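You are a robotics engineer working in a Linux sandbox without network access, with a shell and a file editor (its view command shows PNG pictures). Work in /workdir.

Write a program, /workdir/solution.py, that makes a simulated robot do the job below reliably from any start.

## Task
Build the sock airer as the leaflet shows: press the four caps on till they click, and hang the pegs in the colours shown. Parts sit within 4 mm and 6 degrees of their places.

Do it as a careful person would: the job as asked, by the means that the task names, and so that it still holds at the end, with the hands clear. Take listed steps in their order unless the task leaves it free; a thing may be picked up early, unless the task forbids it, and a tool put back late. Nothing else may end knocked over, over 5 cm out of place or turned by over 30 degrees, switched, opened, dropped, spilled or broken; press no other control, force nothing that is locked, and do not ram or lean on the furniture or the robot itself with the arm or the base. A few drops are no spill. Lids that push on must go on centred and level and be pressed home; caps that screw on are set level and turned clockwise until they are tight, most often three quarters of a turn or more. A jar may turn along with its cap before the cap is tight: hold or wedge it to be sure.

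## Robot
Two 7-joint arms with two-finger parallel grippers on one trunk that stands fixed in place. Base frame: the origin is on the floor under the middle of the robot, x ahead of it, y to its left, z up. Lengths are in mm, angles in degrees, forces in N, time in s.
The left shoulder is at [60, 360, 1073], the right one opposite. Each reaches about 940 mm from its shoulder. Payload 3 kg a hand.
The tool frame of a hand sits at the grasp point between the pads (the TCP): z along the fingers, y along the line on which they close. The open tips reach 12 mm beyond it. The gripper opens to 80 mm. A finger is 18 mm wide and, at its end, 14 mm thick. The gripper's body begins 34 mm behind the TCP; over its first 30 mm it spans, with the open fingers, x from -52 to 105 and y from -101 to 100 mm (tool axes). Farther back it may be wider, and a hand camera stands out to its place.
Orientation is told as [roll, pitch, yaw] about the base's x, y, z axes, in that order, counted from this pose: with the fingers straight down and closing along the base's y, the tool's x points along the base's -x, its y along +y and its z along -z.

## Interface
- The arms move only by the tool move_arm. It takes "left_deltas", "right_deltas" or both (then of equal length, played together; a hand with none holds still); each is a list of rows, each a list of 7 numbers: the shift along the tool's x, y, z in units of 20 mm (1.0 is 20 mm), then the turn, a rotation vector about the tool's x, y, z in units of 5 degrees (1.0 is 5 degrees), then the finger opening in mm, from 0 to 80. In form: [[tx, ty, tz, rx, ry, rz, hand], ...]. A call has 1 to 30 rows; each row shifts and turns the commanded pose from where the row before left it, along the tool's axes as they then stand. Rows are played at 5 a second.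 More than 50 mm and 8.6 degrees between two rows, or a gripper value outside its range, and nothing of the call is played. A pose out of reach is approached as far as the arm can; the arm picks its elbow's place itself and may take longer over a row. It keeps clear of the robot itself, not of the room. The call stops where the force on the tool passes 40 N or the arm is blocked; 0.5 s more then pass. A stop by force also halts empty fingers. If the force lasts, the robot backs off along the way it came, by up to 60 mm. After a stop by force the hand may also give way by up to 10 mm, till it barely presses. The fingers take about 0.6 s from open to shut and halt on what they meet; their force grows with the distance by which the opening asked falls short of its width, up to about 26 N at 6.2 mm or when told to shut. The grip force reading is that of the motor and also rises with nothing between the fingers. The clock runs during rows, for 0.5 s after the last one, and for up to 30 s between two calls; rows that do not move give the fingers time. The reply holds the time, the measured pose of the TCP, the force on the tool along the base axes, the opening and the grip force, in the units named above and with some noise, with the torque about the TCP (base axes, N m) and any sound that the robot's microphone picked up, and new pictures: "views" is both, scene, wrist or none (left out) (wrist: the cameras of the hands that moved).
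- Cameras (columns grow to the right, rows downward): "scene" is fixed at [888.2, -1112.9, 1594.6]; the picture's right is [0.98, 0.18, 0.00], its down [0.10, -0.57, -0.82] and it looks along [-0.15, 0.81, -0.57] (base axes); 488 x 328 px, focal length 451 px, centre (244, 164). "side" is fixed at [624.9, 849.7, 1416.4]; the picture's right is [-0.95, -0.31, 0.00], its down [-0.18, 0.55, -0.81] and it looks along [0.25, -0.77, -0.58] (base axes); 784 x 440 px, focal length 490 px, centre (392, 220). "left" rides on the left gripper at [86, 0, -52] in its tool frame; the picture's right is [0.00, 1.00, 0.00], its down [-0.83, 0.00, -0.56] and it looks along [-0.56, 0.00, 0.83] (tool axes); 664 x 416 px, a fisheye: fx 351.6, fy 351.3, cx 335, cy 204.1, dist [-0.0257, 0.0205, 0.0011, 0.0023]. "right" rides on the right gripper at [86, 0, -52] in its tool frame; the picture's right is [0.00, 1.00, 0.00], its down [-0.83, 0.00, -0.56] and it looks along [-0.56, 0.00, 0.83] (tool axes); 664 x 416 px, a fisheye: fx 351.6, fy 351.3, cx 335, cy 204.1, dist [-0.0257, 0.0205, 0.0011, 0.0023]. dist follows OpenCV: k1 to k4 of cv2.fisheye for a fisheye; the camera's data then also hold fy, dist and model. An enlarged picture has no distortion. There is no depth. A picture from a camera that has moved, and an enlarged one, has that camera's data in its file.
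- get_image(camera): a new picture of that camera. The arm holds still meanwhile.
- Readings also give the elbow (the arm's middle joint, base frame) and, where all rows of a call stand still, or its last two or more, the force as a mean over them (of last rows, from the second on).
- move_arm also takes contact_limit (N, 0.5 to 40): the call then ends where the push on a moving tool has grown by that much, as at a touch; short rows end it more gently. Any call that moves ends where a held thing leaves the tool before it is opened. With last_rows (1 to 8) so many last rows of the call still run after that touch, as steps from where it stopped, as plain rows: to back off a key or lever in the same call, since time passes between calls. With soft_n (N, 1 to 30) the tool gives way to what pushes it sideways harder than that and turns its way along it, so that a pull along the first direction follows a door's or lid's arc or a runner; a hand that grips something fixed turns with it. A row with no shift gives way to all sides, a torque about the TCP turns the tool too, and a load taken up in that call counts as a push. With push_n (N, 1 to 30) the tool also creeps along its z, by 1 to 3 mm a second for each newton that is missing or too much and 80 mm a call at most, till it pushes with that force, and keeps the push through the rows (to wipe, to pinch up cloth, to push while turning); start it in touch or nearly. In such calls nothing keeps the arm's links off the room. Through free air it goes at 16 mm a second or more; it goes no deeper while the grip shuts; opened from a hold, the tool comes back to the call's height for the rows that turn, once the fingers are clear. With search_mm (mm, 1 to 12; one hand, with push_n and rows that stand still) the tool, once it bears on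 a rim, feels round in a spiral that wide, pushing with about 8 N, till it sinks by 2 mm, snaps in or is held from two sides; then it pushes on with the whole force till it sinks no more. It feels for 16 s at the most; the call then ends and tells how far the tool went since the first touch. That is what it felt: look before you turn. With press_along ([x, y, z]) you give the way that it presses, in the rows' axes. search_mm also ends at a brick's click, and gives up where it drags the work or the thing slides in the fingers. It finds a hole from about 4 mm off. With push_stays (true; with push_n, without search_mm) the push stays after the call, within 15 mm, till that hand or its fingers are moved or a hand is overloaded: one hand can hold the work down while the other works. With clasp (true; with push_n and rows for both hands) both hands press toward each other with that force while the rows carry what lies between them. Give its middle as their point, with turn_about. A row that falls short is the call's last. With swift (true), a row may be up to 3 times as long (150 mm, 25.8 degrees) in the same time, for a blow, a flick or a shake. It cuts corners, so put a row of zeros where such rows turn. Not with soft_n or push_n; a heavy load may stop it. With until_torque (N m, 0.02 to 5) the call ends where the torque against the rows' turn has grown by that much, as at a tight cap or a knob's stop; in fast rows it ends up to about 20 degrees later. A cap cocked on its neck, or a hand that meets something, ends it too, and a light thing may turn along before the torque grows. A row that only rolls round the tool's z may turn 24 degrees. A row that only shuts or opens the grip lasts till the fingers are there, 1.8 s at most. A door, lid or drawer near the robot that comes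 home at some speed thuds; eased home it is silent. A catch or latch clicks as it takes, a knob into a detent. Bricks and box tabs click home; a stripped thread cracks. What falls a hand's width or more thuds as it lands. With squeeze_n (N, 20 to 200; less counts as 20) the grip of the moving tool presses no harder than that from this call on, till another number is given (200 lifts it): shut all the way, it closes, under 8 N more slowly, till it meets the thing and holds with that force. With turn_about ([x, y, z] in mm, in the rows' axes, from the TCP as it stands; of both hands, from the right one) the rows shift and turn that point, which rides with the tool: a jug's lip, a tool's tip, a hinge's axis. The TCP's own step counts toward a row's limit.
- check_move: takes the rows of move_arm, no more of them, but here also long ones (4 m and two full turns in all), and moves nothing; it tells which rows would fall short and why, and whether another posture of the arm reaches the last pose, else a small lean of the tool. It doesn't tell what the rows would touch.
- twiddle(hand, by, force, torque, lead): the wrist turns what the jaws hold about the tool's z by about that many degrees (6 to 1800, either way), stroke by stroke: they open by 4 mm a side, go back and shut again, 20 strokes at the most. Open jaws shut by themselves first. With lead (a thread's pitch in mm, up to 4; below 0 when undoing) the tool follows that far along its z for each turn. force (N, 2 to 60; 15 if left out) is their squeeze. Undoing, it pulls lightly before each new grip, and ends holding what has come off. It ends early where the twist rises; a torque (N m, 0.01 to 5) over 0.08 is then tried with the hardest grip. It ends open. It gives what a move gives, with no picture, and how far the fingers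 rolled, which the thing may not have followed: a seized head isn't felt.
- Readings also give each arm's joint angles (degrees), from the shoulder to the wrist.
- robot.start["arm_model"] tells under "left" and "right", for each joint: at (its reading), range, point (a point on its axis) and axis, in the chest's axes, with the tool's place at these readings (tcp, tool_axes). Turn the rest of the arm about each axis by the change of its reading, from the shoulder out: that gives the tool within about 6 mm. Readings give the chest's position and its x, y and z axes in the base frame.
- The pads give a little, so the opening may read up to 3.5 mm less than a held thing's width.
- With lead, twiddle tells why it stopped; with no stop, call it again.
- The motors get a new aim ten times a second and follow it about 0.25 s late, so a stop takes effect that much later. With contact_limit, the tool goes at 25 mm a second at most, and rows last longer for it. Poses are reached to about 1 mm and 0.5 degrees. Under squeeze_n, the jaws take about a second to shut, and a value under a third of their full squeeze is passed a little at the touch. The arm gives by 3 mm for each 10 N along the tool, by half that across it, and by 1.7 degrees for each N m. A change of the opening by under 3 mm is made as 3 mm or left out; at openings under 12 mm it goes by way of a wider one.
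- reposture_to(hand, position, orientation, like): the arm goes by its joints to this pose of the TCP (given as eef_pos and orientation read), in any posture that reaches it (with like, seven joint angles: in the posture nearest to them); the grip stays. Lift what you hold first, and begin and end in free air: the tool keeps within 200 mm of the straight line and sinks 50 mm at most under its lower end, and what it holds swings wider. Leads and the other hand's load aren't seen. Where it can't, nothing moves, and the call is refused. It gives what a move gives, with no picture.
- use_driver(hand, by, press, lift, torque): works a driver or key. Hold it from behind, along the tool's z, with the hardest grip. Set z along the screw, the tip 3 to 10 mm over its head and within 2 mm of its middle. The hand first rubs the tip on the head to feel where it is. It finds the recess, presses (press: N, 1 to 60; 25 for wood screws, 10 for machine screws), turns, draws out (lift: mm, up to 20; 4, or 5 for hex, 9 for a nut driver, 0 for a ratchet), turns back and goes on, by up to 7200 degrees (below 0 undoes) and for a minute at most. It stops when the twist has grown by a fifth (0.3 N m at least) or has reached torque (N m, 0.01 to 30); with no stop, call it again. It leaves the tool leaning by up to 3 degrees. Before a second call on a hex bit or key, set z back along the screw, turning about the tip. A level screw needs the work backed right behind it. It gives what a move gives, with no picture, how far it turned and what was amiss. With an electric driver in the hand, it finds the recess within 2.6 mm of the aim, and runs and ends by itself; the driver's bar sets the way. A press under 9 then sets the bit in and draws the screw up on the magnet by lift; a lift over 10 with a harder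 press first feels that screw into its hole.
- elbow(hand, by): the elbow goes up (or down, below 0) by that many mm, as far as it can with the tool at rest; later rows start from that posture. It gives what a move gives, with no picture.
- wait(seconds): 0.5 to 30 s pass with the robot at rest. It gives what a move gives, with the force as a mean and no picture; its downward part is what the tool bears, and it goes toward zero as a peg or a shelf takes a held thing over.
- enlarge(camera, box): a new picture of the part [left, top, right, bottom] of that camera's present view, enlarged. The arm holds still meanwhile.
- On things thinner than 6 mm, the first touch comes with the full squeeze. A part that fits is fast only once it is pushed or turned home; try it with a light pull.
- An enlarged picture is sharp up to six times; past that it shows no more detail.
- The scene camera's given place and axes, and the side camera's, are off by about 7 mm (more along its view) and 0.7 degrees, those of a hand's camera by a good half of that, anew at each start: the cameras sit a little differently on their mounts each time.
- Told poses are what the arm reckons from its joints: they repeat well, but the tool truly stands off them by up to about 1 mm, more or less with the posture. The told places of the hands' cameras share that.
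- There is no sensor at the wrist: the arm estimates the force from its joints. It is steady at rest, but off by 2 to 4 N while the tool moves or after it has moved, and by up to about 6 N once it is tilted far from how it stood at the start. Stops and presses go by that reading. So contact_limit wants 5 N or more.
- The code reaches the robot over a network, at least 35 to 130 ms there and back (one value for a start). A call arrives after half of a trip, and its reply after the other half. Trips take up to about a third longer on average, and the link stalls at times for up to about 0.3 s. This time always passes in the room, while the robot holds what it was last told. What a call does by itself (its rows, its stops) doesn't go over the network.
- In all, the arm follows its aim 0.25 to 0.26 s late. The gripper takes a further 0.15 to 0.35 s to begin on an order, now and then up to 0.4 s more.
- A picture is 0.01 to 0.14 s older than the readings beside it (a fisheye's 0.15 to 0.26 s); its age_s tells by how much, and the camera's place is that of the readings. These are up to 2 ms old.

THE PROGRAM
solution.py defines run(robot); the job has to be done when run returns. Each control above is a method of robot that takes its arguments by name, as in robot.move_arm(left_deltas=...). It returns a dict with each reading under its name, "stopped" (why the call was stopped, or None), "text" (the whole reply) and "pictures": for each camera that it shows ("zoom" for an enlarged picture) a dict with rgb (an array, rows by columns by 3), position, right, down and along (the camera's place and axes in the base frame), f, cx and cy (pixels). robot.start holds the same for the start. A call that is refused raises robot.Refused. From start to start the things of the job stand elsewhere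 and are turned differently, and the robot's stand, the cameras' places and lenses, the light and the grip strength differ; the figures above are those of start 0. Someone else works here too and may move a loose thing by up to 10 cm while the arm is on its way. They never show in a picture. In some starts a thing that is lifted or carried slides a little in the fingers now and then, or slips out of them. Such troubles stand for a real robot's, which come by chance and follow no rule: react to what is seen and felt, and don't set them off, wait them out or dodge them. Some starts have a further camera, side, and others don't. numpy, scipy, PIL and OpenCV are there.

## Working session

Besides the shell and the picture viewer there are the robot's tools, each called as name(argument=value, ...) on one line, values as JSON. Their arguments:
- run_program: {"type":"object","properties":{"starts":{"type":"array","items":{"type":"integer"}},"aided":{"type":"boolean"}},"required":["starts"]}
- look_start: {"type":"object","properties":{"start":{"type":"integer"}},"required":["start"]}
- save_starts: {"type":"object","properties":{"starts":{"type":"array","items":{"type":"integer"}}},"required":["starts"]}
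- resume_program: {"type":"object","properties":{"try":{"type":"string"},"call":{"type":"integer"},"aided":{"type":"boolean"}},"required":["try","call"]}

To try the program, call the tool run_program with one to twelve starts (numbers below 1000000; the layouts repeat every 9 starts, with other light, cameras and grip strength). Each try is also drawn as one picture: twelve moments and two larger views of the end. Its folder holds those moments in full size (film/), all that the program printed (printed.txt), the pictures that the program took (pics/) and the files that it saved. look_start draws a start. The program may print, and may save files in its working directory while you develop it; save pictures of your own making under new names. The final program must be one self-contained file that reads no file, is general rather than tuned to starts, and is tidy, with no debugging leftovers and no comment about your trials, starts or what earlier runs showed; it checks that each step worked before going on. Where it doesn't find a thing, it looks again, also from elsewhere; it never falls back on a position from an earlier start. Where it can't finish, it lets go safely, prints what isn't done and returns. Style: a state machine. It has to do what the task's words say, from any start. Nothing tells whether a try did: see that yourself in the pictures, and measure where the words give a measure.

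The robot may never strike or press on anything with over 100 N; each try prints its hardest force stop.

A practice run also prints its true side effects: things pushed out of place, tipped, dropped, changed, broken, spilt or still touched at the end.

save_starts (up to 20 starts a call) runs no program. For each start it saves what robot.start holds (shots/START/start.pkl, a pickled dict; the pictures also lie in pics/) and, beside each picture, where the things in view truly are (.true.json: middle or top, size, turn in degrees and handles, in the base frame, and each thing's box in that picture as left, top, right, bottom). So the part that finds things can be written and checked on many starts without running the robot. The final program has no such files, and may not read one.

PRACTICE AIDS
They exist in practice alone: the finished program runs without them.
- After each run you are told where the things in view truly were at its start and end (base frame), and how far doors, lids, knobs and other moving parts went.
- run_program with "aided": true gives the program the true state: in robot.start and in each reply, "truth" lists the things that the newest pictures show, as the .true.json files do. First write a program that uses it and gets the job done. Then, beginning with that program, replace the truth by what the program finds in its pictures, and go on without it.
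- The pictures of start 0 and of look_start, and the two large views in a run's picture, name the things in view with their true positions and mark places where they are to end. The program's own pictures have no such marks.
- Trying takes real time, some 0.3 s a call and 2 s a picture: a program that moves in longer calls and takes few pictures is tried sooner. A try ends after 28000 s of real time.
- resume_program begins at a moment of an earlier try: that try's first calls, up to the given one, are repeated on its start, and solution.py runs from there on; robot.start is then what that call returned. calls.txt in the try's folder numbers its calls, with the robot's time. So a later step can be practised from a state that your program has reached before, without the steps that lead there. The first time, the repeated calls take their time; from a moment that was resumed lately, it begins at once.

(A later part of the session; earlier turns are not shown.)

```bash
cd /workdir; cat src/d_vision.py src/e_arm.py
```

```text
# --------------------------------------------------------------------------
# Pictures, and fitting shapes to their edges
# --------------------------------------------------------------------------

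def tones(rgb):
    """log(R/G), log(B/G) and log brightness: shade changes only the last."""
    logs = np.log(np.maximum(rgb, 0) + 2)
    return np.stack([logs[..., 0] - logs[..., 1], logs[..., 2] - logs[..., 1], logs[..., 1]], -1)


def likeness(tone, colour):
    """Near 1 where the tone (less the table's) has that colour, near 0 elsewhere."""
    red, blue, spread = COLOURS[colour]
    off = np.hypot(tone[..., 0] - red, tone[..., 1] - blue) / spread
    return 1 / (1 + off ** 4)


class Lens:
    """Maps points to pixels for a camera at a pose (x right, y down, z ahead)."""

    def __init__(self, picture, pose):
        self.pose, self.eye = pose, pose[:3, 3]
        self.size = np.array(picture["rgb"].shape[1::-1])
        self.focus = np.array([picture["f"], picture.get("fy", picture["f"])])
        self.centre = np.array([picture["cx"], picture["cy"]]) - 0.5
        self.bend = picture["dist"] if picture.get("model") == "fisheye" else None

    def depth(self, points):
        return (points - self.eye) @ self.pose[:3, 2]

    def pixels(self, points):
        local = (np.asarray(points, float) - self.eye) @ self.pose[:3, :3]
        if self.bend is None:
            return self.centre + self.focus * local[..., :2] / np.maximum(local[..., 2:], 1.0)
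        side = np.linalg.norm(local[..., :2], axis=-1, keepdims=True) + 1e-9
        angle = np.minimum(np.arctan2(side, local[..., 2:]), 1.5)
        angle = angle * (1 + sum(k * angle ** (2 * i + 2) for i, k in enumerate(self.bend)))
        return self.centre + self.focus * local[..., :2] * angle / side

    def rays(self, pixels):
        flat = (np.asarray(pixels, float) - self.centre) / self.focus
        if self.bend is not None:
            bent = np.linalg.norm(flat, axis=-1, keepdims=True) + 1e-9
            angle = bent
            for _ in range(6):
                angle = bent / (1 + sum(k * angle ** (2 * i + 2) for i, k in enumerate(self.bend)))
            flat = flat * np.tan(angle) / bent
        return unit(np.concatenate([flat, np.ones_like(flat[..., :1])], -1) @ self.pose[:3, :3].T)

    def on_level(self, pixels, z):
        rays = self.rays(pixels)
        return self.eye + rays * (z - self.eye[2]) / np.minimum(rays[..., 2:], -1e-6)

    def frames(self, pixels, margin=0.0):
        return np.all((pixels >= margin) & (pixels <= self.size - 1 - margin), axis=-1)


class View(Lens):
    """A picture with its camera, the table's tone in it, and the hand that is in the way."""

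    def __init__(self, picture, pose, table_tone, hand=()):
        super().__init__(picture, pose)
        self.rgb = picture["rgb"].astype(np.float32)
        self.table_tone, self.hand = table_tone, list(hand)

    def sample(self, pixels, image=None):
        pixels = np.asarray(pixels, np.float32)
        rows = pixels.reshape(len(pixels), -1, 2)
        image = self.rgb if image is None else image
        values = cv2.remap(image, rows[..., 0], rows[..., 1], cv2.INTER_LINEAR, borderMode=cv2.BORDER_REPLICATE)
        return values.reshape(pixels.shape[:-1] + image.shape[2:])

    def tone_image(self, blur=1.0):
        return tones(cv2.GaussianBlur(self.rgb, (0, 0), blur)) - self.table_tone.astype(np.float32)


@dataclass
class Fit:
    pose: np.ndarray
    support: float = 0.0     # the share of the visible edge points that lie on an edge
    seen: int = 0            # how many edge points were visible
    ends: float = 0.0        # the support among the points that fix the part along the frame's x

    def good(self, support=0.55, seen=25):
        return self.support >= support and self.seen >= seen


def outline(view, shape, pose, spacing=4.0):
    """Points of the shape on its outline in this view, and the outward ways in the picture."""
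    hulls, points, normals = [], [np.zeros((0, 3))], [np.zeros((0, 2))]
    for solid in shape.solids:
        world = place(pose, solid)
        if view.depth(world).min() < 8:
            continue
        pixels = view.pixels(world)
        order = cv2.convexHull(pixels.astype(np.float32), returnPoints=False)[:, 0]
        if len(order) < 3:
            continue
        loop = np.r_[order, order[:1]]
        steps = np.diff(pixels[loop], axis=0)
        lengths = np.linalg.norm(steps, axis=1) + 1e-9
        run = np.r_[0, np.cumsum(lengths)]
        at = np.arange(spacing / 2, run[-1], max(spacing, run[-1] / 250))
        index = np.searchsorted(run, at) - 1
        share = ((at - run[index]) / lengths[index])[:, None]
        points.append(solid[loop[index]] * (1 - share) + solid[loop[index + 1]] * share)
        out = unit(steps)[:, ::-1] * (1, -1)
        out *= np.sign(np.sum(out * (pixels[order] - pixels[order].mean(0)), axis=1, keepdims=True))
        normals.append(out[index])
        hulls.append((out, np.sum(out * pixels[order], axis=1)))
    points, normals = np.vstack(points), np.vstack(normals)
    beyond = view.pixels(place(pose, points)) + 1.5 * normals
    free = np.ones(len(points), bool)
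    for out, limits in hulls:
        free &= np.any(beyond @ out.T > limits, axis=1)
    return points[free], normals[free]


def edge_points(view, shape, pose, blockers):
    """The shape's visible edge points, their outward ways, and which of them are creases."""
    points, normals = outline(view, shape, pose)
    creases = shape.creases
    at = place(pose, creases[:, :3])
    facing = np.sum(unit(view.eye - at) * (creases[:, 6:] @ pose[:3, :3].T), axis=1) > 0.2
    creases, at = creases[facing], at[facing]
    tangents = np.cross(creases[:, 3:6], creases[:, 6:]) @ pose[:3, :3].T
    across = unit(view.pixels(at + 0.1 * tangents) - view.pixels(at))[:, ::-1] * (1, -1)
    outward = view.pixels(at + 0.1 * creases[:, 3:6] @ pose[:3, :3].T) - view.pixels(at)
    across *= np.sign(np.sum(across * outward, axis=1, keepdims=True))
    is_crease = np.r_[np.zeros(len(points), bool), np.ones(len(creases), bool)]
    points, normals = np.vstack([points, creases[:, :3]]), np.vstack([normals, across])
    world = place(pose, points)
    visible = view.frames(view.pixels(world), 6) & (view.depth(world) > 8)
    visible[visible] = ~blockers.hide(view.eye, world[visible], 1.0)
    return points[visible], normals[visible], is_crease[visible]


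def edge_candidates(view, pixels, normals, is_crease, colour, reach):
    """Along each normal: the places of edges, and how well each suits the part's edge."""
    steps = np.arange(-reach - 6, reach + 7)
    line = pixels[:, None] + steps[:, None] * normals[:, None]
    tangents = (normals[:, ::-1] * (1, -1))[:, None]
    profile = np.mean([view.sample(line + s * tangents) for s in (-2.4, -1.2, 0, 1.2, 2.4)], axis=0)
    smooth = cv2.GaussianBlur(profile, (7, 1), 1.0)
    slope = np.linalg.norm(np.gradient(smooth, axis=1), axis=2)
    means = tones(cv2.blur(profile, (3, 1))) - view.table_tone
    inside, outside = np.roll(means, 3, axis=1), np.roll(means, -3, axis=1)
    darker = np.clip((inside[..., 2] - outside[..., 2]) / 0.3, 0, 1)
    contrast = np.clip(np.linalg.norm(inside - outside, axis=2) / 0.25, 0, 1)
    if colour is None:
        suits = darker
    else:
        own, other = likeness(inside, colour), likeness(outside, colour)
        change = np.clip(own - other, 0, 1)
        suits = np.where(is_crease[:, None], own * np.maximum(darker, 0.6 * change),
                         np.maximum(change * contrast, 0.3 * own * contrast))
    left, right = np.roll(slope, 1, axis=1), np.roll(slope, -1, axis=1)
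    peak = (slope >= left) & (slope > right) & (np.abs(steps) <= reach) & view.frames(line, 3)
    strongest = cv2.dilate(slope, np.ones((1, 9), np.uint8))
    suits = suits * peak * (slope / (strongest + 1e-6)) ** 2 * slope / (slope + 0.02 * smooth.mean(2) + 0.3)
    return steps + 0.5 * (left - right) / np.minimum(left - 2 * slope + right, -1e-6) * peak, suits


def fit_shape(sights, colour, pose, slack, reach=5.0, frame=np.eye(3), pivot=None, blockers=()):
    """Moves a part from its guessed pose till its edges lie on those of the pictures.

    sights are pairs of a view and a shape; slack says how far the part may shift along
    and turn about the axes of frame; reach is how far an edge is sought.
    """
    pivot = place(pose, sights[0][1].centre) if pivot is None else pivot
    slack = np.asarray(slack, float)

    def moved(change):
        axes = Rotation.from_rotvec(frame @ np.radians(change[3:] * slack[3:])).as_matrix()
        return pose_of(pivot + frame @ (change[:3] * slack[:3]) - axes @ pivot, axes) @ pose

    change, result = np.zeros(6), Fit(pose)
    for span in np.geomspace(reach, 0.7, 7):
        now, rows = moved(change), []
        nudged = [moved(change + 1e-3 * e) for e in np.eye(6)]
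        for view, shape in sights:
            points, normals, is_crease = edge_points(view, shape, now, Boxes(view.hand + list(blockers)))
            if not len(points):
                continue
            pixels = view.pixels(place(now, points))
            scale = view.focus[0] / view.depth(place(now, points))
            window = np.maximum(span * scale, 2.5)
            places, suits = edge_candidates(view, pixels, normals, is_crease, colour, int(min(window.max(), 90)))
            best = np.argmax(suits * np.exp(-(places / window[:, None]) ** 2), axis=1)
            pick = np.arange(len(points)), best
            slopes = [np.sum((view.pixels(place(p, points)) - pixels) * normals, axis=1) * 1e3 for p in nudged]
            unit_error = np.maximum(0.25 * span * scale, 0.6)
            rows.append(np.c_[np.c_[np.array(slopes).T, places[pick]] / unit_error[:, None], suits[pick]])
        if sum(len(r) for r in rows) < 8:
            return Fit(pose)
        rows = np.vstack(rows)
        slopes, offsets, suits = rows[:, :6], rows[:, 6], rows[:, 7]
        step = np.zeros(6)
        for width in (4.0, 2.0, 1.5, 1.0, 1.0):
            weights = suits / (1 + ((offsets - slopes @ step) / width) ** 2) ** 2
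            step = np.linalg.solve((slopes.T * weights) @ slopes + np.eye(6), (slopes.T * weights) @ offsets - change)
        change = change + step
        hits = (np.abs(offsets - slopes @ step) < 2.2) & (suits > 0.08)
        result = Fit(moved(change), hits.mean(), len(hits), np.average(hits, weights=slopes[:, 0] ** 4 + 1e-9))
    return result


def coverage(view, shape, pose, colour, blockers=()):
    """How much more of the part's colour lies just within its outline than just beyond it."""
    points, normals, is_crease = edge_points(view, shape, pose, Boxes(view.hand + list(blockers)))
    world, normals = place(pose, points[~is_crease]), normals[~is_crease]
    if len(world) < 5:
        return 0.0
    pixels, step = view.pixels(world), normals * (view.focus[0] / view.depth(world))[:, None]
    inside, outside = (likeness(tones(np.mean([view.sample(pixels + mm * step) for mm in band], axis=0))
                                - view.table_tone, colour) for band in ((-3, -4, -5), (3, 4, 5)))
    return float(np.mean(np.maximum(inside - outside, 0)))

# --------------------------------------------------------------------------
# Driving an arm
# --------------------------------------------------------------------------

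ROW_SHIFT, ROW_TURN, MOST_ROWS = 42.0, 8.0, 30
IN_HAND = (4, 0.4, 4, 0.7, 6, 0.7)      # the freedom of a held part, in the tool's axes
SLIDES = sorted(grid((0, -6, 6), (0, 6), (0, -8, 8, -18, 18)), key=np.linalg.norm)


def between(start, end, share):
    change = Rotation.from_matrix(start[:3, :3].T @ end[:3, :3]).as_rotvec()
    return pose_of(start[:3, 3] + share * (end[:3, 3] - start[:3, 3]),
                   start[:3, :3] @ Rotation.from_rotvec(share * change).as_matrix())


def paced(path, step, turning=ROW_TURN):
    """Cuts a path into rows of at most that step, which start and end gently."""
    spans = [max(shift / step, angle / turning, 1e-6) for shift, angle in map(apart, path, path[1:])]
    run = np.r_[0, np.cumsum(spans)]
    speeds = np.ones(max(1, int(np.ceil(run[-1]))))
    if step > 15:
        speeds = np.r_[0.5, speeds[1:], 0.6, 0.25]
    poses = []
    for at in np.cumsum(speeds) / speeds.sum() * run[-1]:
        k = min(np.searchsorted(run, at), len(spans)) - 1
        poses.append(between(path[k], path[k + 1], (at - run[k]) / spans[k]))
    return poses


def picture_pose(picture):
    axes = np.c_[picture["right"], picture["down"], picture["along"]]
    return pose_of(picture["position"], Rotation.from_matrix(axes).as_matrix())


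class Arm:
    """One arm with its hand and the camera on it."""

    def __init__(self, robot, name):
        self.robot, self.name, self.side = robot, name, 1 if name == "left" else -1
        chest = pose_of(robot.start["chest position"], np.array(robot.start["chest axes"]).T)
        self.kinematics = Kinematics(robot.start["arm_model"][name], chest, -self.side)
        self.clicked = self.popped = False
        self.read(robot.start)
        self.asked = self.opening
        picture = robot.start["pictures"].get(name) or self.snap()
        self.mount = inverse(self.pose) @ picture_pose(picture)         # the camera, as told
        self.mount_error, self.calibrated = np.eye(4), False
        self.table_tone = np.zeros(3)
        self.load, self.hold, self.span = None, None, 0.0               # a held part, its place and width in the hand

    @property
    def parking(self):
        return pose_of((430, self.side * 480, 1080), hand_axes(0))

    @property
    def parked(self):
        return apart(self.pose, self.parking)[0] < 30

    def read(self, reply):
        name = self.name
        axes = Rotation.from_euler("xyz", reply[name + "_orientation"], degrees=True).as_matrix()
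        self.pose = pose_of(reply[name + "_eef_pos"], axes @ FINGERS_DOWN)
        self.joints = np.array(reply[name + "_joint angles"], float)
        self.opening = reply[name + "_grip_width"]
        heard = str(reply.get("heard"))
        self.clicked |= "click" in heard or "snap" in heard
        self.popped |= "pop" in heard
        return reply

    def follow(self, path, step=ROW_SHIFT, rest=0, opening=None, turning=ROW_TURN, **options):
        """Plays a path from the present pose, then sets the fingers and rests; gives the last reply."""
        poses = [self.pose] + paced([self.pose] + list(path), step, turning)
        rows = []
        for before, after in zip(poses, poses[1:]):
            change = inverse(before) @ after
            turning = Rotation.from_matrix(change[:3, :3]).as_rotvec(degrees=True)
            rows.append([*change[:3, 3] / 20, *turning / 5, self.still_row()[6]])
        self.asked = self.asked if opening is None else opening
        return self.play(rows + [self.still_row()] * rest, **options)

    def still_row(self):
        return [0.0] * 6 + [float(np.clip(self.asked, 0, 80))]

    def play(self, rows, **options):
        for chunk in np.array_split(np.array(rows), -(-len(rows) // MOST_ROWS)):
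            reply = self.read(self.robot.move_arm(**{self.name + "_deltas": chunk.tolist()}, **options))
            if reply["stopped"]:
                break
        if self.load:
            self.load.pose = self.pose @ self.hold
        return reply

    def go(self, *path, step=ROW_SHIFT, rest=0, opening=None):
        """A move through free air, which has to arrive."""
        stopped = self.follow(path, step, rest, opening)["stopped"]
        self.check_load()
        shift, angle = apart(self.pose, path[-1])
        if stopped or shift > 20 or angle > 5:
            raise Trouble(f"the {self.name} arm did not arrive: {stopped or 'out of reach'}")

    def settle(self, pose, tolerance=0.5):
        for _ in range(3):
            shift, angle = apart(self.pose, pose)
            if shift < tolerance and angle < tolerance:
                break
            self.go(pose, step=10)

    def feel(self, pose, limit=8.0, step=5.0):
        """Moves slowly till there or till something pushes back; gives the reply."""
        reply = self.follow([pose], step, contact_limit=limit)
        self.check_load()
        return reply

    def thread(self, way, limit):
        """Feels along a winding way, on from its nearest pose; tells whether it got to the end."""
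        nearest = np.argmin([np.dot(apart(self.pose, pose), (1, 3)) for pose in way])
        self.follow(way[nearest:], step=5, turning=2, contact_limit=limit)
        return apart(self.pose, way[-1])[0] < 4

    def press(self, limits):
        """Presses straight down, harder each time, till something clicks."""
        for limit in limits:
            if not self.clicked:
                self.feel(raised(self.pose, -40), limit, step=1.5)

    def grip(self, opening, rest=1):
        self.asked = opening
        return self.play([self.still_row()] * rest)

    def holds(self, width):
        return width - 4.5 < self.opening < width + 1.5

    def still_holds(self):
        return self.opening > 0.4 * self.span

    def check_load(self):
        if self.load and not self.still_holds():
            raise Trouble(f"the {self.load.kind} has slipped from the {self.name} hand")

    def snap(self):
        return self.robot.get_image(camera=self.name)["pictures"][self.name]

    def view_of(self, picture):
        told = pose_of(place(self.pose, self.mount[:3, 3]), picture_pose(picture)[:3, :3])
        camera = self.pose @ self.mount_error @ inverse(self.pose) @ told
        return View(picture, camera, self.table_tone, placed_boxes(self.pose, hand_boxes(self.opening)))

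    def look(self):
        view = self.view_of(self.snap())
        self.check_load()
        return view

    def enlarge(self, corners):
        reply = self.robot.enlarge(camera=self.name, box=[int(v) for v in corners])
        return self.view_of(reply["pictures"]["zoom"])

    def calibrate(self):
        """Finds how the camera really sits, from pictures of the fingers at two openings."""
        sights = []
        for opening in (30, 80):
            self.grip(opening, rest=3)
            sights.append((View(self.snap(), self.mount, np.zeros(3)), finger_shape(self.opening)))
        frame, eye = self.mount[:3, :3], self.mount[:3, 3]
        fits = [fit_shape(sights, None, pose_of(frame @ guess), (2.5, 2.5, 4, 0.25, 0.25, 0.25), 3, frame, eye)
                for guess in grid((0, -3, 3), (0, -3, 3), (0, -5, 5))]
        best = max(fits, key=lambda fit: fit.support)
        self.calibrated = best.good(0.6)
        if self.calibrated:
            self.mount_error = inverse(best.pose)

    def find_load(self, view, blockers):
        """Sees how the held part really sits between the fingers; small slides are the likelier."""
        load, found = self.load, []
        for dx, dz, swing in SLIDES:
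            guess = self.pose @ pose_of((dx, 0, dz), turn(Y, swing)) @ self.hold
            fit = fit_shape([(view, load.shape)], load.colour, guess, IN_HAND, 4, self.pose[:3, :3], self.pose[:3, 3],
                            blockers)
            shift, angle = apart(fit.pose @ inverse(self.hold), self.pose)
            found.append((fit.support * fit.good(0) - min(0.03 * shift + 0.015 * angle, 0.2), fit))
            if found[-1][0] > 0.8:
                break
        _, best = max(found, key=lambda item: item[0])
        if not best.good(0.45):
            raise Trouble(f"the {load.kind} sits badly in the {self.name} hand")
        load.pose, self.hold = best.pose, inverse(self.pose) @ best.pose
```

```bash
cd /workdir; cat src/f_finding.py src/g_scene.py
```

```text
# --------------------------------------------------------------------------
# Finding the parts on the table
# --------------------------------------------------------------------------

CELL = 2.5
MAP_CORNER = np.array([470.0, -720.0])
MAP_SIZE = (264, 576)
MAP_CELLS = MAP_CORNER + CELL * np.moveaxis(np.indices(MAP_SIZE), 0, -1)
FLAT = (10, 10, 0.01, 0.01, 0.01, 6)       # the freedom of a part that lies on the table
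FREE = (10, 10, 10, 8, 8, 8)
ACROSS = (5, 5, 1.5, 2, 2, 4)              # in a camera's axes
UPRIGHT = (10, 10, 0.01, 0.01, 0.01, 0.01)
LEANING = (10, 10, 0.01, 1, 1, 0.01)       # a peg has play in the block


def cells_of(points):
    """The map's row and column under each point."""
    cells = np.rint((np.asarray(points)[..., :2] - MAP_CORNER) / CELL).astype(int)
    return tuple(np.moveaxis(np.clip(cells, 0, np.subtract(MAP_SIZE, 1)), -1, 0))


class Sight:
    """A view's tones, and how far it sees before the hand or a known thing is in the way."""

    def __init__(self, view, blockers):
        self.view, self.tone = view, view.tone_image(0.7)
        self.pixels = np.dstack(np.meshgrid(*[np.arange(1, n, 3) for n in view.size]))
        self.rays = view.rays(self.pixels)
        self.range = self.range_to(view.hand + list(blockers))

    def range_to(self, boxes):
        hits = Boxes(boxes).first_hit(self.view.eye, self.rays.reshape(-1, 3), 1.5)
        return hits.reshape(self.rays.shape[:2]).astype(np.float32)

    def at(self, image, pixels):
        """The nearest values in an image of any scale."""
        columns, rows = np.moveaxis(np.clip((pixels + 0.5) / self.view.size, 0, 0.9999), -1, 0)
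        return image[(rows * image.shape[0]).astype(int), (columns * image.shape[1]).astype(int)]

    def sees(self, points, pixels):
        in_front = np.linalg.norm(points - self.view.eye, axis=-1) < self.at(self.range, pixels) + 2
        return in_front & self.view.frames(pixels, 1)

    def weight(self, points, pixels):
        """How much this view's word counts at these points."""
        offsets = self.view.eye - points
        return self.sees(points, pixels) * (400 * np.maximum(offsets[..., 2], 0) / np.sum(offsets ** 2, axis=-1)) ** 3


class TableMap:
    """The table as seen from straight above, put together from several views."""

    def __init__(self, views, blockers=()):
        self.views, self.blockers = views, list(blockers)
        self.sights = [Sight(view, blockers) for view in views]
        self.levels = {}
        self.seen = self.weight() > 1e-3
        self.bare = opened(self.seen & (self.colour("table", TABLE) > 0.3), 9)
        if not self.bare.any():
            raise Trouble("the table is not in view")
        _, labels = cv2.connectedComponents(opened(self.bare | ~self.seen, 5))
        self.bare &= labels == np.bincount(labels[self.bare > 0]).argmax()
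        self.table = cv2.fillConvexPoly(np.zeros(MAP_SIZE, np.uint8), cv2.convexHull(cv2.findNonZero(self.bare)), 1)

    def level(self, z):
        """For each view, the tones on this level and how much they count."""
        if z not in self.levels:
            points = np.dstack([MAP_CELLS, np.full(MAP_SIZE, z)])
            self.levels[z] = []
            for sight in self.sights:
                pixels = sight.view.pixels(points)
                tone, weight = sight.view.sample(pixels, sight.tone), sight.weight(points, pixels)
                self.levels[z].append((tone, weight.astype(np.float32)))
        return self.levels[z]

    def weight(self, z=TABLE):
        return sum(weight for _, weight in self.level(z))

    def colour(self, name, z):
        return sum(likeness(tone, name) * weight for tone, weight in self.level(z)) / (self.weight(z) + 1e-9)

    def guesses(self, kind, colour, resting, count):
        """The poses at which the part's footprint best covers its colour."""
        corners = place(resting, SHAPES[kind].corners)
        standing = kind == "peg" and resting[2, 2] > 0.9
        level = TABLE + (corners[:, 2].max() - 8 if standing else min(corners[:, 2].max() * 0.6, 10))
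        picture = self.colour(colour, round(level)).astype(np.float32)
        reach = int(np.linalg.norm(corners[:, :2], axis=1).max() / CELL) + 7
        is_round = kind in ("cap", "peg") and abs(resting[2, 2]) > 0.9
        yaws = [0] if is_round else np.arange(-90, 90, min(30, 180 / round(reach / 1.4)))
        scores = []
        for yaw in yaws:
            hull = cv2.convexHull(np.rint(16 * (corners @ turn(UP, yaw).T / CELL + reach)[:, 1::-1]).astype(np.int32))
            inside = cv2.fillConvexPoly(np.zeros((2 * reach + 1,) * 2, np.uint8), hull, 1, shift=4)
            away, depth = (cv2.distanceTransform(mask, cv2.DIST_L2, 3) for mask in (1 - inside, inside))
            core, fringe = depth > 1.2, (away > 1.5) & (away < 4.5)
            scores.append(cv2.filter2D(picture, -1, core / core.sum() - fringe / fringe.sum(), borderType=0))
        best, which = np.max(scores, axis=0) * self.table, np.argmax(scores, axis=0)
        peaks = np.argwhere((best == cv2.dilate(best, np.ones((9, 9), np.uint8))) & (best > 0.2))
        peaks = sorted(map(tuple, peaks), key=lambda cell: -best[cell])[:count]
        ends = (0,) if is_round or kind in ("base", "rail", "bar") else (0, 180)
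        return [flat_pose(*MAP_CELLS[cell], TABLE, yaws[which[cell]] + end) @ resting for cell in peaks for end in ends]

    def sight_weights(self, part):
        """How well each view shows the part."""
        return np.array([sight.weight(part.skin, sight.view.pixels(part.skin)).mean() for sight in self.sights])

    def examine(self, part, reach=7.0):
        """Fits the part in the views that show it well, and marks how sure it is, from 0 to 1."""
        weights = np.sqrt(self.sight_weights(part))
        chosen = [k for k in np.argsort(-weights)[:2] if weights[k] >= 0.4 * weights.max()]
        fits = [refit(part, self.views[k], reach, self.blockers) for k in chosen]
        marks = [(fit.support + coverage(self.views[k], visible_shape(part), fit.pose, part.colour, self.blockers)) / 2
                 for k, fit in zip(chosen, fits)]
        weights = weights[chosen] * [fit.seen for fit in fits] + 1e-9
        part.pose = fits[int(np.argmax(marks * weights))].pose
        return np.average(marks, weights=weights)

    def find(self, kind, colour, count, resting):
        """Parts of this kind with their marks; false ones may be among them."""
        parts = [Part(kind, colour, guess) for guess in self.guesses(kind, colour, resting, count + 4)]
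        return [(part, self.examine(part)) for part in parts]

    def cloud(self, colour, known):
        """The points in space that have this colour in every view that shows them, known parts aside."""
        cells, heights = MAP_CELLS[::2, ::2][self.table[::2, ::2] > 0], TABLE + np.arange(4, 240, 6)
        points = np.c_[np.repeat(cells, len(heights), axis=0), np.tile(heights, len(cells))]
        votes = np.zeros(len(points), int)
        inner = cv2.erode(self.table, np.ones((9, 9), np.uint8), borderValue=0)
        for sight in self.sights:
            pixels = sight.view.pixels(points)
            alike = cv2.dilate(opened(likeness(sight.tone, colour) > 0.3, 3), np.ones((3, 3), np.uint8))
            on_table = sight.view.on_level(sight.pixels, TABLE)
            telling = inner[cells_of(on_table)] & (sight.range_to(known) > 2e3)
            seen = sight.sees(points, pixels)
            keep = (sight.at(alike, pixels) > 0) | ~seen
            points, votes = points[keep], (votes + (seen & sight.at(telling, pixels)))[keep]
        return points[votes >= 2]

    def free_guesses(self, kind, points):
        """Poses of a part along the line that runs through most of these points."""
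        if len(points) < 5:
            return []
        shape, chance = SHAPES[kind], np.random.default_rng(0)
        points = chance.permutation(points)[:1500]
        starts, ends = chance.choice(points, (2, 600))
        ways, offsets = unit(ends - starts), points - ((starts + ends) / 2)[:, None]
        along = np.einsum("kna,ka->kn", offsets, ways)
        within = (np.sum(offsets ** 2, axis=2) - along ** 2 < (shape.width / 2 + 3) ** 2) & (np.abs(along) < shape.length / 2)
        inliers = points[within[np.argmax(within.sum(1) * np.any(ways, axis=1))]]
        if len(inliers) < 5:
            return []
        centre = inliers.mean(0)
        way = np.linalg.svd(inliers - centre, full_matrices=False)[2][0]
        along = (points - centre) @ way
        along = along[np.sum((points - centre) ** 2, axis=1) - along ** 2 < (shape.width / 2 + 3) ** 2]
        low, high = np.percentile(along[np.abs(along) < shape.length], (1, 99))
        middles = {round(at / 8) * 8 for at in (low + shape.length / 2, (low + high) / 2, high - shape.length / 2)}
        lying = RESTING[kind][kind in ("cap", "peg")][:3, :3]
        level = turn(UP, heading(way)) @ turn(Y, angle_between(way, UP) - 90)
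        spins = ([turn(X, roll) for roll in (0, -35, 35, 90)] if kind in ("rail", "bar") else
                 [turn(UP, end) @ turn(X, roll) for end in (0, 180) for roll in ((0, 45) if kind == "leg" else (0,))])
        return [pose_of(centre + middle * way, level @ spin @ lying) @ pose_of(-shape.centre)
                for middle in middles for spin in spins]

    def examine_in_space(self, part):
        """Fits the part in its best views at once, which tells its height too, and marks it."""
        weights = self.sight_weights(part)
        views = [self.views[k] for k in np.argsort(-weights)[:4] if weights[k] > 0.05 * weights.max()]
        if len(views) < 2:
            return 0.0 if part.askew else self.examine(part)
        shape = visible_shape(part)
        part.pose = fit_shape([(view, shape) for view in views], part.colour, part.pose, FREE if part.askew else FLAT, 10,
                              blockers=self.blockers).pose
        fits = [fit_shape([(view, shape)], part.colour, part.pose, (0.5, 0.5, 0.5, 0.2, 0.2, 0.2), 1.5,
                          blockers=self.blockers) for view in views]
        marks = [fit.support + coverage(view, shape, part.pose, part.colour, self.blockers) for view, fit in zip(views, fits)]
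        return np.average(marks, weights=[fit.seen + 1e-9 for fit in fits]) / 2

    def is_gone(self, part):
        """Whether the bare table shows where the part was."""
        bare, total = 0.0, 1e-3
        for sight in self.sights:
            pixels = sight.view.pixels(part.core)
            weights = sight.weight(part.core, pixels)
            bare, total = bare + weights @ likeness(sight.at(sight.tone, pixels), "table"), total + weights.sum()
        return bare / total > 0.45

    def ground(self):
        """How far each cell is from the table's edge or the leaflet, and boxes round the leaflet."""
        light = sum(tone[..., 2] * weight for tone, weight in self.level(TABLE)) > 0
        _, labels = cv2.connectedComponents(opened(self.table & self.seen & ~self.bare, 17))
        walls = []
        for label in np.flatnonzero(np.bincount(labels[light], minlength=1)[1:] * CELL ** 2 > 12000) + 1:
            cells = MAP_CELLS[labels == label]
            for y in np.arange(cells[:, 1].min(), cells[:, 1].max(), 50):
                xs = cells[np.abs(cells[:, 1] - y - 25) <= 25, 0]
                walls.append(box((xs.min(), xs.max() + 100), (y, y + 50), (TABLE, TABLE + LEAFLET_HEIGHT)))
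        to_walls = Boxes(walls).distance(np.dstack([MAP_CELLS, np.full(MAP_SIZE, TABLE + 50)]))
        return np.clip(to_walls, 0, CELL * cv2.distanceTransform(self.table, cv2.DIST_L2, 5)), walls


def opened(mask, size):
    return cv2.morphologyEx(mask.astype(np.uint8), cv2.MORPH_OPEN, np.ones((size, size), np.uint8))


def commonest_tone(view):
    """The tone that most of the table has in this view."""
    points = grid(np.arange(600, 960, 8), np.arange(-550, 550, 8), (TABLE,))
    pixels = view.pixels(points)
    found = tones(view.sample(pixels[view.frames(pixels) & ~Boxes(view.hand).hide(view.eye, points, 2)]))
    tone = np.median(found, axis=0)
    for _ in range(3):
        tone = np.median(found[np.linalg.norm(found[:, :2] - tone[:2], axis=1) < 0.15], axis=0)
    return tone


def visible_shape(part):
    return PEG_ABOVE_BLOCK if part.in_block else part.shape


def refit(part, view, reach, blockers=()):
    """Fits a loose part in one view, near where it is thought to be."""
    sights = [(view, visible_shape(part))]
    if part.askew:
        return fit_shape(sights, part.colour, part.pose, ACROSS, reach, view.pose[:3, :3], blockers=blockers)
    if part.in_block:
        head = (PEG_NECK + PEG_LENGTH) / 2 * UP
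        fit = fit_shape(sights, part.colour, part.pose, LEANING, reach, pivot=place(part.pose, head), blockers=blockers)
        return replace(fit, pose=shifted(part.pose, place(fit.pose, head) - place(part.pose, head)))
    slack = UPRIGHT if part.kind == "cap" and abs(part.pose[2, 2]) > 0.9 else FLAT
    lengthwise = turn(UP, heading(part.pose[:3, part.shape.axis]))
    return fit_shape(sights, part.colour, part.pose, slack, reach, lengthwise, blockers=blockers)


def refit_closely(part, view, blockers):
    """Fits a part before it is grasped, and tries the poses that are easily mistaken for its own."""
    as_known, poses = refit(part, view, 7, blockers), []
    if part.kind == "cap":
        foot = part.centre - CAP_HEIGHT / 2 * UP
        poses = [flat_pose(*foot, yaw) @ resting
                 for resting, yaws in zip(RESTING["cap"], ([0], range(0, 360, 30), [0])) for yaw in yaws]
    elif part.kind != "peg" and as_known.ends < 0.5:
        poses = [shifted(as_known.pose, by * as_known.pose[:3, part.shape.axis]) for by in range(-105, 110, 14)]

    def merit(fit):
        return fit.seen * (fit.support - 0.6)

    best = max([refit(replace(part, pose=pose), view, 5, blockers) for pose in poses], key=merit, default=as_known)
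    return best if merit(best) > merit(as_known) + 4 and best.good(0.7) else as_known


def overlap(a, b):
    """The larger share of either part that lies in the other."""
    return max(np.mean(Boxes(p.boxes).distance(q.core) < 2.5) for p, q in ((a, b), (b, a)))


def block_round(pegs):
    """The peg block, as a box round the pegs that stand in it."""
    centre, size, yaw = cv2.minAreaRect(np.array([peg.pose[:2, 3] for peg in pegs], np.float32))
    half = np.r_[np.array(size) / 2 + BLOCK_MARGIN, BLOCK_HEIGHT / 2]
    return [(flat_pose(*centre, TABLE + BLOCK_HEIGHT / 2, yaw), half)]


# --------------------------------------------------------------------------
# Reading the leaflet
# --------------------------------------------------------------------------

def plan_windows(view):
    """Windows round the teal patches on paper, the largest first: one is the plan from above."""
    tone = view.tone_image()
    paper = likeness(tone, "white") > 0.3
    _, _, stats, _ = cv2.connectedComponentsWithStats(opened(likeness(tone, "teal") > 0.5, 3))
    windows = []
    for left, top, width, height, area in sorted(stats[1:], key=lambda row: -row[4]):
        middle, half = np.array([left + width / 2, top + height / 2]), 0.85 * max(width, height) + 8
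        low, high = np.maximum(middle - half, 0).astype(int), np.minimum(middle + half, view.size).astype(int)
        if area > 80 and paper[low[1]:high[1], low[0]:high[0]].mean() > 0.3:
            windows.append((*low, *high))
    return windows[:3]


def read_plan(view):
    """Each bar's peg colours from left to right, if this view shows the plan; else None."""
    tone = view.tone_image(1.5)
    inked = opened(tone[..., 2] < np.percentile(tone[..., 2], 85) - 0.35, 7)
    _, labels = cv2.connectedComponents(inked)
    label = labels[view.size[1] // 2, view.size[0] // 2]
    if not label:
        return None
    pixels = np.argwhere(labels == label)[::5, ::-1].astype(np.float32)
    rays = view.rays(pixels)
    up_and_left = np.c_[np.arcsin(rays[:, 2]), np.arctan2(rays[:, 1], rays[:, 0])]
    signs = grid((1, -1), (1, -1))
    corners = pixels[np.argmax(up_and_left / up_and_left.std(0) @ signs.T, axis=0)]
    onto = cv2.getPerspectiveTransform((signs * (TRAY_HALF - 3)).astype(np.float32), corners)

    def colour_at(x, y):
        spots = cv2.perspectiveTransform(ring(4, 0, (x, y), 8)[None, :, :2], onto)[0]
        found = np.median(view.sample(spots, tone), axis=0)
        return max(COLOURS, key=lambda name: likeness(found, name))

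    rows = {row: [colour_at(x, y) for y in PEG_HOLES] for row, x in ROWS.items()}
    has_caps = all(colour_at(x, y) == "teal" for x, y in signs * (SOCKET_X, SOCKET_Y))
    return rows if has_caps and set(rows["far"] + rows["near"]) <= set(PEG_COLOURS) else None


# --------------------------------------------------------------------------
# What is known about the table, and the leaflet's steps
# --------------------------------------------------------------------------

SURE, LIKELY = 0.7, 0.52     # the marks at which a part is taken at once, and at which it is taken at all


@dataclass(eq=False)
class Job:
    """One part to be fitted."""
    name: str
    kind: str
    colour: str
    seat: np.ndarray     # where the part belongs, in the base's frame
    on: tuple = ()       # the jobs whose parts carry this one
    part: Part = None    # the part, once it is on
    clicked: bool = False
    done: bool = False
    given_up: bool = False


def leaflet_jobs(peg_colours):
    """The leaflet's steps in order; peg_colours gives each bar's colours from left to right."""
    level = TRAY_FLOOR + LEG_SHOULDER
    legs = {(row, side): Job(f"{row} {side} leg", "leg", "white", pose_of((x, y, TRAY_FLOOR)))
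            for side, y in SIDES.items() for row, x in ROWS.items()}
    rails = {side: Job(f"{side} rail", "rail", "grey", pose_of((0, y, level + SLAT / 2)),
                       (legs["far", side], legs["near", side])) for side, y in SIDES.items()}
    bars = {row: Job(f"{row} bar", "bar", "wood", flat_pose(x, 0, level + 1.5 * SLAT, 90),
                     (rails["left"], rails["right"])) for row, x in ROWS.items()}
    caps = [Job(f"{row} {side} cap", "cap", "teal", pose_of((x, SIDES[side], level + 2 * SLAT)), (bars[row],))
            for row, x in ROWS.items() for side in ("left", "right")]
    pegs = [Job(f"{colour} peg {k + 1} of the {row} bar", "peg", colour,
                pose_of((x, y, level + 2 * SLAT - PEG_NECK)), (bars[row],))
            for row, x in ROWS.items() for k, (y, colour) in enumerate(zip(PEG_HOLES, peg_colours[row]))]
    return [*legs.values(), *rails.values(), *bars.values(), *caps, *pegs]


class Scene:
    def __init__(self):
        self.base = None
        self.loose, self.jobs = [], []
        self.block, self.backdrop = [], []
        self.clue = None                      # where a missing part seems to be
        self.ground = np.zeros(MAP_SIZE)      # how far each cell is from the table's edge or the leaflet

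    @property
    def next_job(self):
        return next((job for job in self.jobs if not (job.done or job.given_up)), None)

    @property
    def fitted(self):
        return [job.part for job in self.jobs if job.part]

    @property
    def airer(self):
        return [self.base] + self.fitted if self.base else []

    def boxes(self, *without):
        """All that stands on the table."""
        parts = [part for part in self.airer + self.loose if part not in without]
        return self.block + self.backdrop + [item for part in parts for item in part.boxes]

    def parts_for(self, job):
        return [part for part in self.loose if part.is_like(job)]

    def job_for(self, part):
        return next(job for job in self.jobs if part.is_like(job) and not job.part)

    def pegs_round(self, part):
        """The pegs that may be in the hand's way to a fallen part: those on the bars, or those in the block."""
        if self.rides(part):
            return [peg for peg in self.fitted if peg.kind == "peg"]
        return [peg for peg in self.loose if peg.in_block and peg is not part]

    def unhang(self, peg):
        """Counts a hung peg among the fallen parts, so that it is laid aside."""
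        job = next(job for job in self.jobs if job.part is peg)
        job.part, job.done, peg.askew = None, False, True
        self.loose.append(peg)

    def move_base(self, pose):
        change = pose @ inverse(self.base.pose)
        for part in self.airer + list(filter(self.rides, self.loose)):
            part.pose = change @ part.pose

    @contextmanager
    def airer_at(self, site):
        """Supposes for a moment that the airer stands there."""
        before = [(part, part.pose) for part in self.airer + self.loose]
        self.move_base(site)
        try:
            yield
        finally:
            for part, pose in before:
                part.pose = pose

    def goal(self, job):
        """Where the job's part has to go, as its supports stand."""
        pose = self.base.pose @ job.seat
        if not job.on or not all(support.part for support in job.on):
            return pose
        if len(job.on) == 1:
            bar = job.on[0].part.pose
            level = flat_pose(*bar[:2, 3], self.goal(job.on[0])[2, 3], heading(bar[:3, 0]))
            return level @ inverse(job.on[0].seat) @ job.seat
        pins = np.array([self.pin(job, support.part) for support in job.on])
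        return flat_pose(*pins.mean(0)[:2], pose[2, 3], heading(pins[0] - pins[1]))

    def pin(self, job, part):
        """Where the pin for a slat stands on this leg, or in this rail."""
        if part.kind == "leg":
            return place(part.pose, (LEG_LENGTH - 15) * UP)
        holes = place(part.pose, grid((SOCKET_X, -SOCKET_X), (0,), (SLAT / 2,)))
        return min(holes, key=lambda hole: np.linalg.norm(hole - place(self.base.pose, job.seat[:3, 3])))

    def find_base(self, views):
        table = TableMap(views, [item for part in self.fitted for item in part.boxes])
        found = table.find("base", "teal", 0, np.eye(4))
        if self.base:
            again = Part("base", "teal", self.base.pose)
            found.append((again, table.examine(again)))
        base, mark = max(found, key=lambda item: item[1], default=(None, 0))
        if mark < 0.4:
            raise Trouble("the base is not to be seen")
        yaw, before = heading(base.pose[:3, 0]), heading(self.base.pose[:3, 0]) if self.fitted else 0
        base.pose = flat_pose(*base.pose[:3, 3], before + wrapped(yaw - before, 180))
        self.base = self.base or base
        self.move_base(base.pose)

    def take_stock(self, views):
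        """Finds the base and the loose parts anew; gives the kinds of those that are missing."""
        self.find_base(views)
        table = TableMap(views, [item for part in self.airer for item in part.boxes])
        known, self.loose, self.clue = self.loose, [], None
        found = [item for (kind, colour), count in self.missing().items()
                 for item in table.find(kind, colour, count, RESTING[kind][0])]
        for part, mark in sorted(found, key=lambda item: -item[1]):
            if mark > SURE and self.missing()[part.kind, part.colour] and self.has_room_for(part):
                self.loose.append(part)
        self.locate_block()
        self.backdrop = []
        self.ground, self.backdrop = TableMap(views, [(pose, half + 3) for pose, half in self.boxes()]).ground()
        self.loose = [part for part in self.loose if self.is_on_table(part)]
        for kind, colour in self.missing().elements():
            found += [item for resting in RESTING[kind][1:] for item in table.find(kind, colour, 0, resting)]
            self.seek(table, Part(kind, colour, np.eye(4), askew=True), [part for part, mark in found if mark > 0.45], known)
        self.locate_block()
        return list(self.missing().elements())

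    def missing(self):
        wanted = Counter((job.kind, job.colour) for job in self.jobs if not (job.part or job.given_up))
        return wanted - Counter((part.kind, part.colour) for part in self.loose)

    def is_on_table(self, part):
        return self.ground[cells_of(part.centre)] > 0

    def has_room_for(self, part):
        return all(overlap(part, other) < (0.3 if part.askew or other.askew else 0.05) for other in self.loose + self.airer)

    def is_in_tray(self, part):
        return np.all(np.abs(place(inverse(self.base.pose), part.core)[:, :2]) < TRAY_HALF, axis=1).any()

    def rides(self, part):
        return part.askew and self.is_in_tray(part)

    def could_rest(self, part):
        if part.askew:
            plausible = part.off_level > 5 or self.is_in_tray(part)
        else:
            plausible = part.in_block or Boxes(self.block).distance(part.centre) > 0
        return plausible and self.has_room_for(part) and self.is_on_table(part)

    def seek(self, table, wanted, doubtful, known):
        """Looks for a part that is not plainly in view: it may have fallen on something, or be hidden."""
        alike = [part for part in self.loose + self.airer
                 if part.colour == wanted.colour or {part.colour, wanted.colour} == {"white", "grey"}]
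        points = table.cloud(wanted.colour, self.backdrop + [(pose, half + 3) for part in alike for pose, half in part.boxes])
        known = [part for part in known if part.is_like(wanted) and self.has_room_for(part) and not table.is_gone(part)]
        guesses = [replace(part) for part in doubtful + known if part.is_like(wanted)
                   and all(overlap(part, other) < 0.6 for other in self.loose)]
        poses = table.free_guesses(wanted.kind, points) + [part.pose for part in guesses if not part.askew]
        marked = [(part, table.examine_in_space(part)) for part in guesses + [replace(wanted, pose=pose) for pose in poses]]
        marked = [(part, mark - 0.05 * part.askew) for part, mark in marked if self.could_rest(part)]
        part, _ = max(marked + [(part, LIKELY) for part in known + [None]], key=lambda item: item[1])
        if part:
            self.loose.append(part)
        if part and part.askew:
            self.clue = part.centre
        elif not part and len(points) >= 5:
            self.clue = np.median(points, axis=0)

    def forget(self, part):
        self.loose = [other for other in self.loose if other is not part]

    def locate_block(self):
        pegs = [part for part in self.loose if part.in_block]
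        feet = np.array([peg.pose[:3, 3] for peg in pegs])
        if pegs and Boxes(self.block).distance(feet).max() > 0:
            self.block = block_round(pegs)
```

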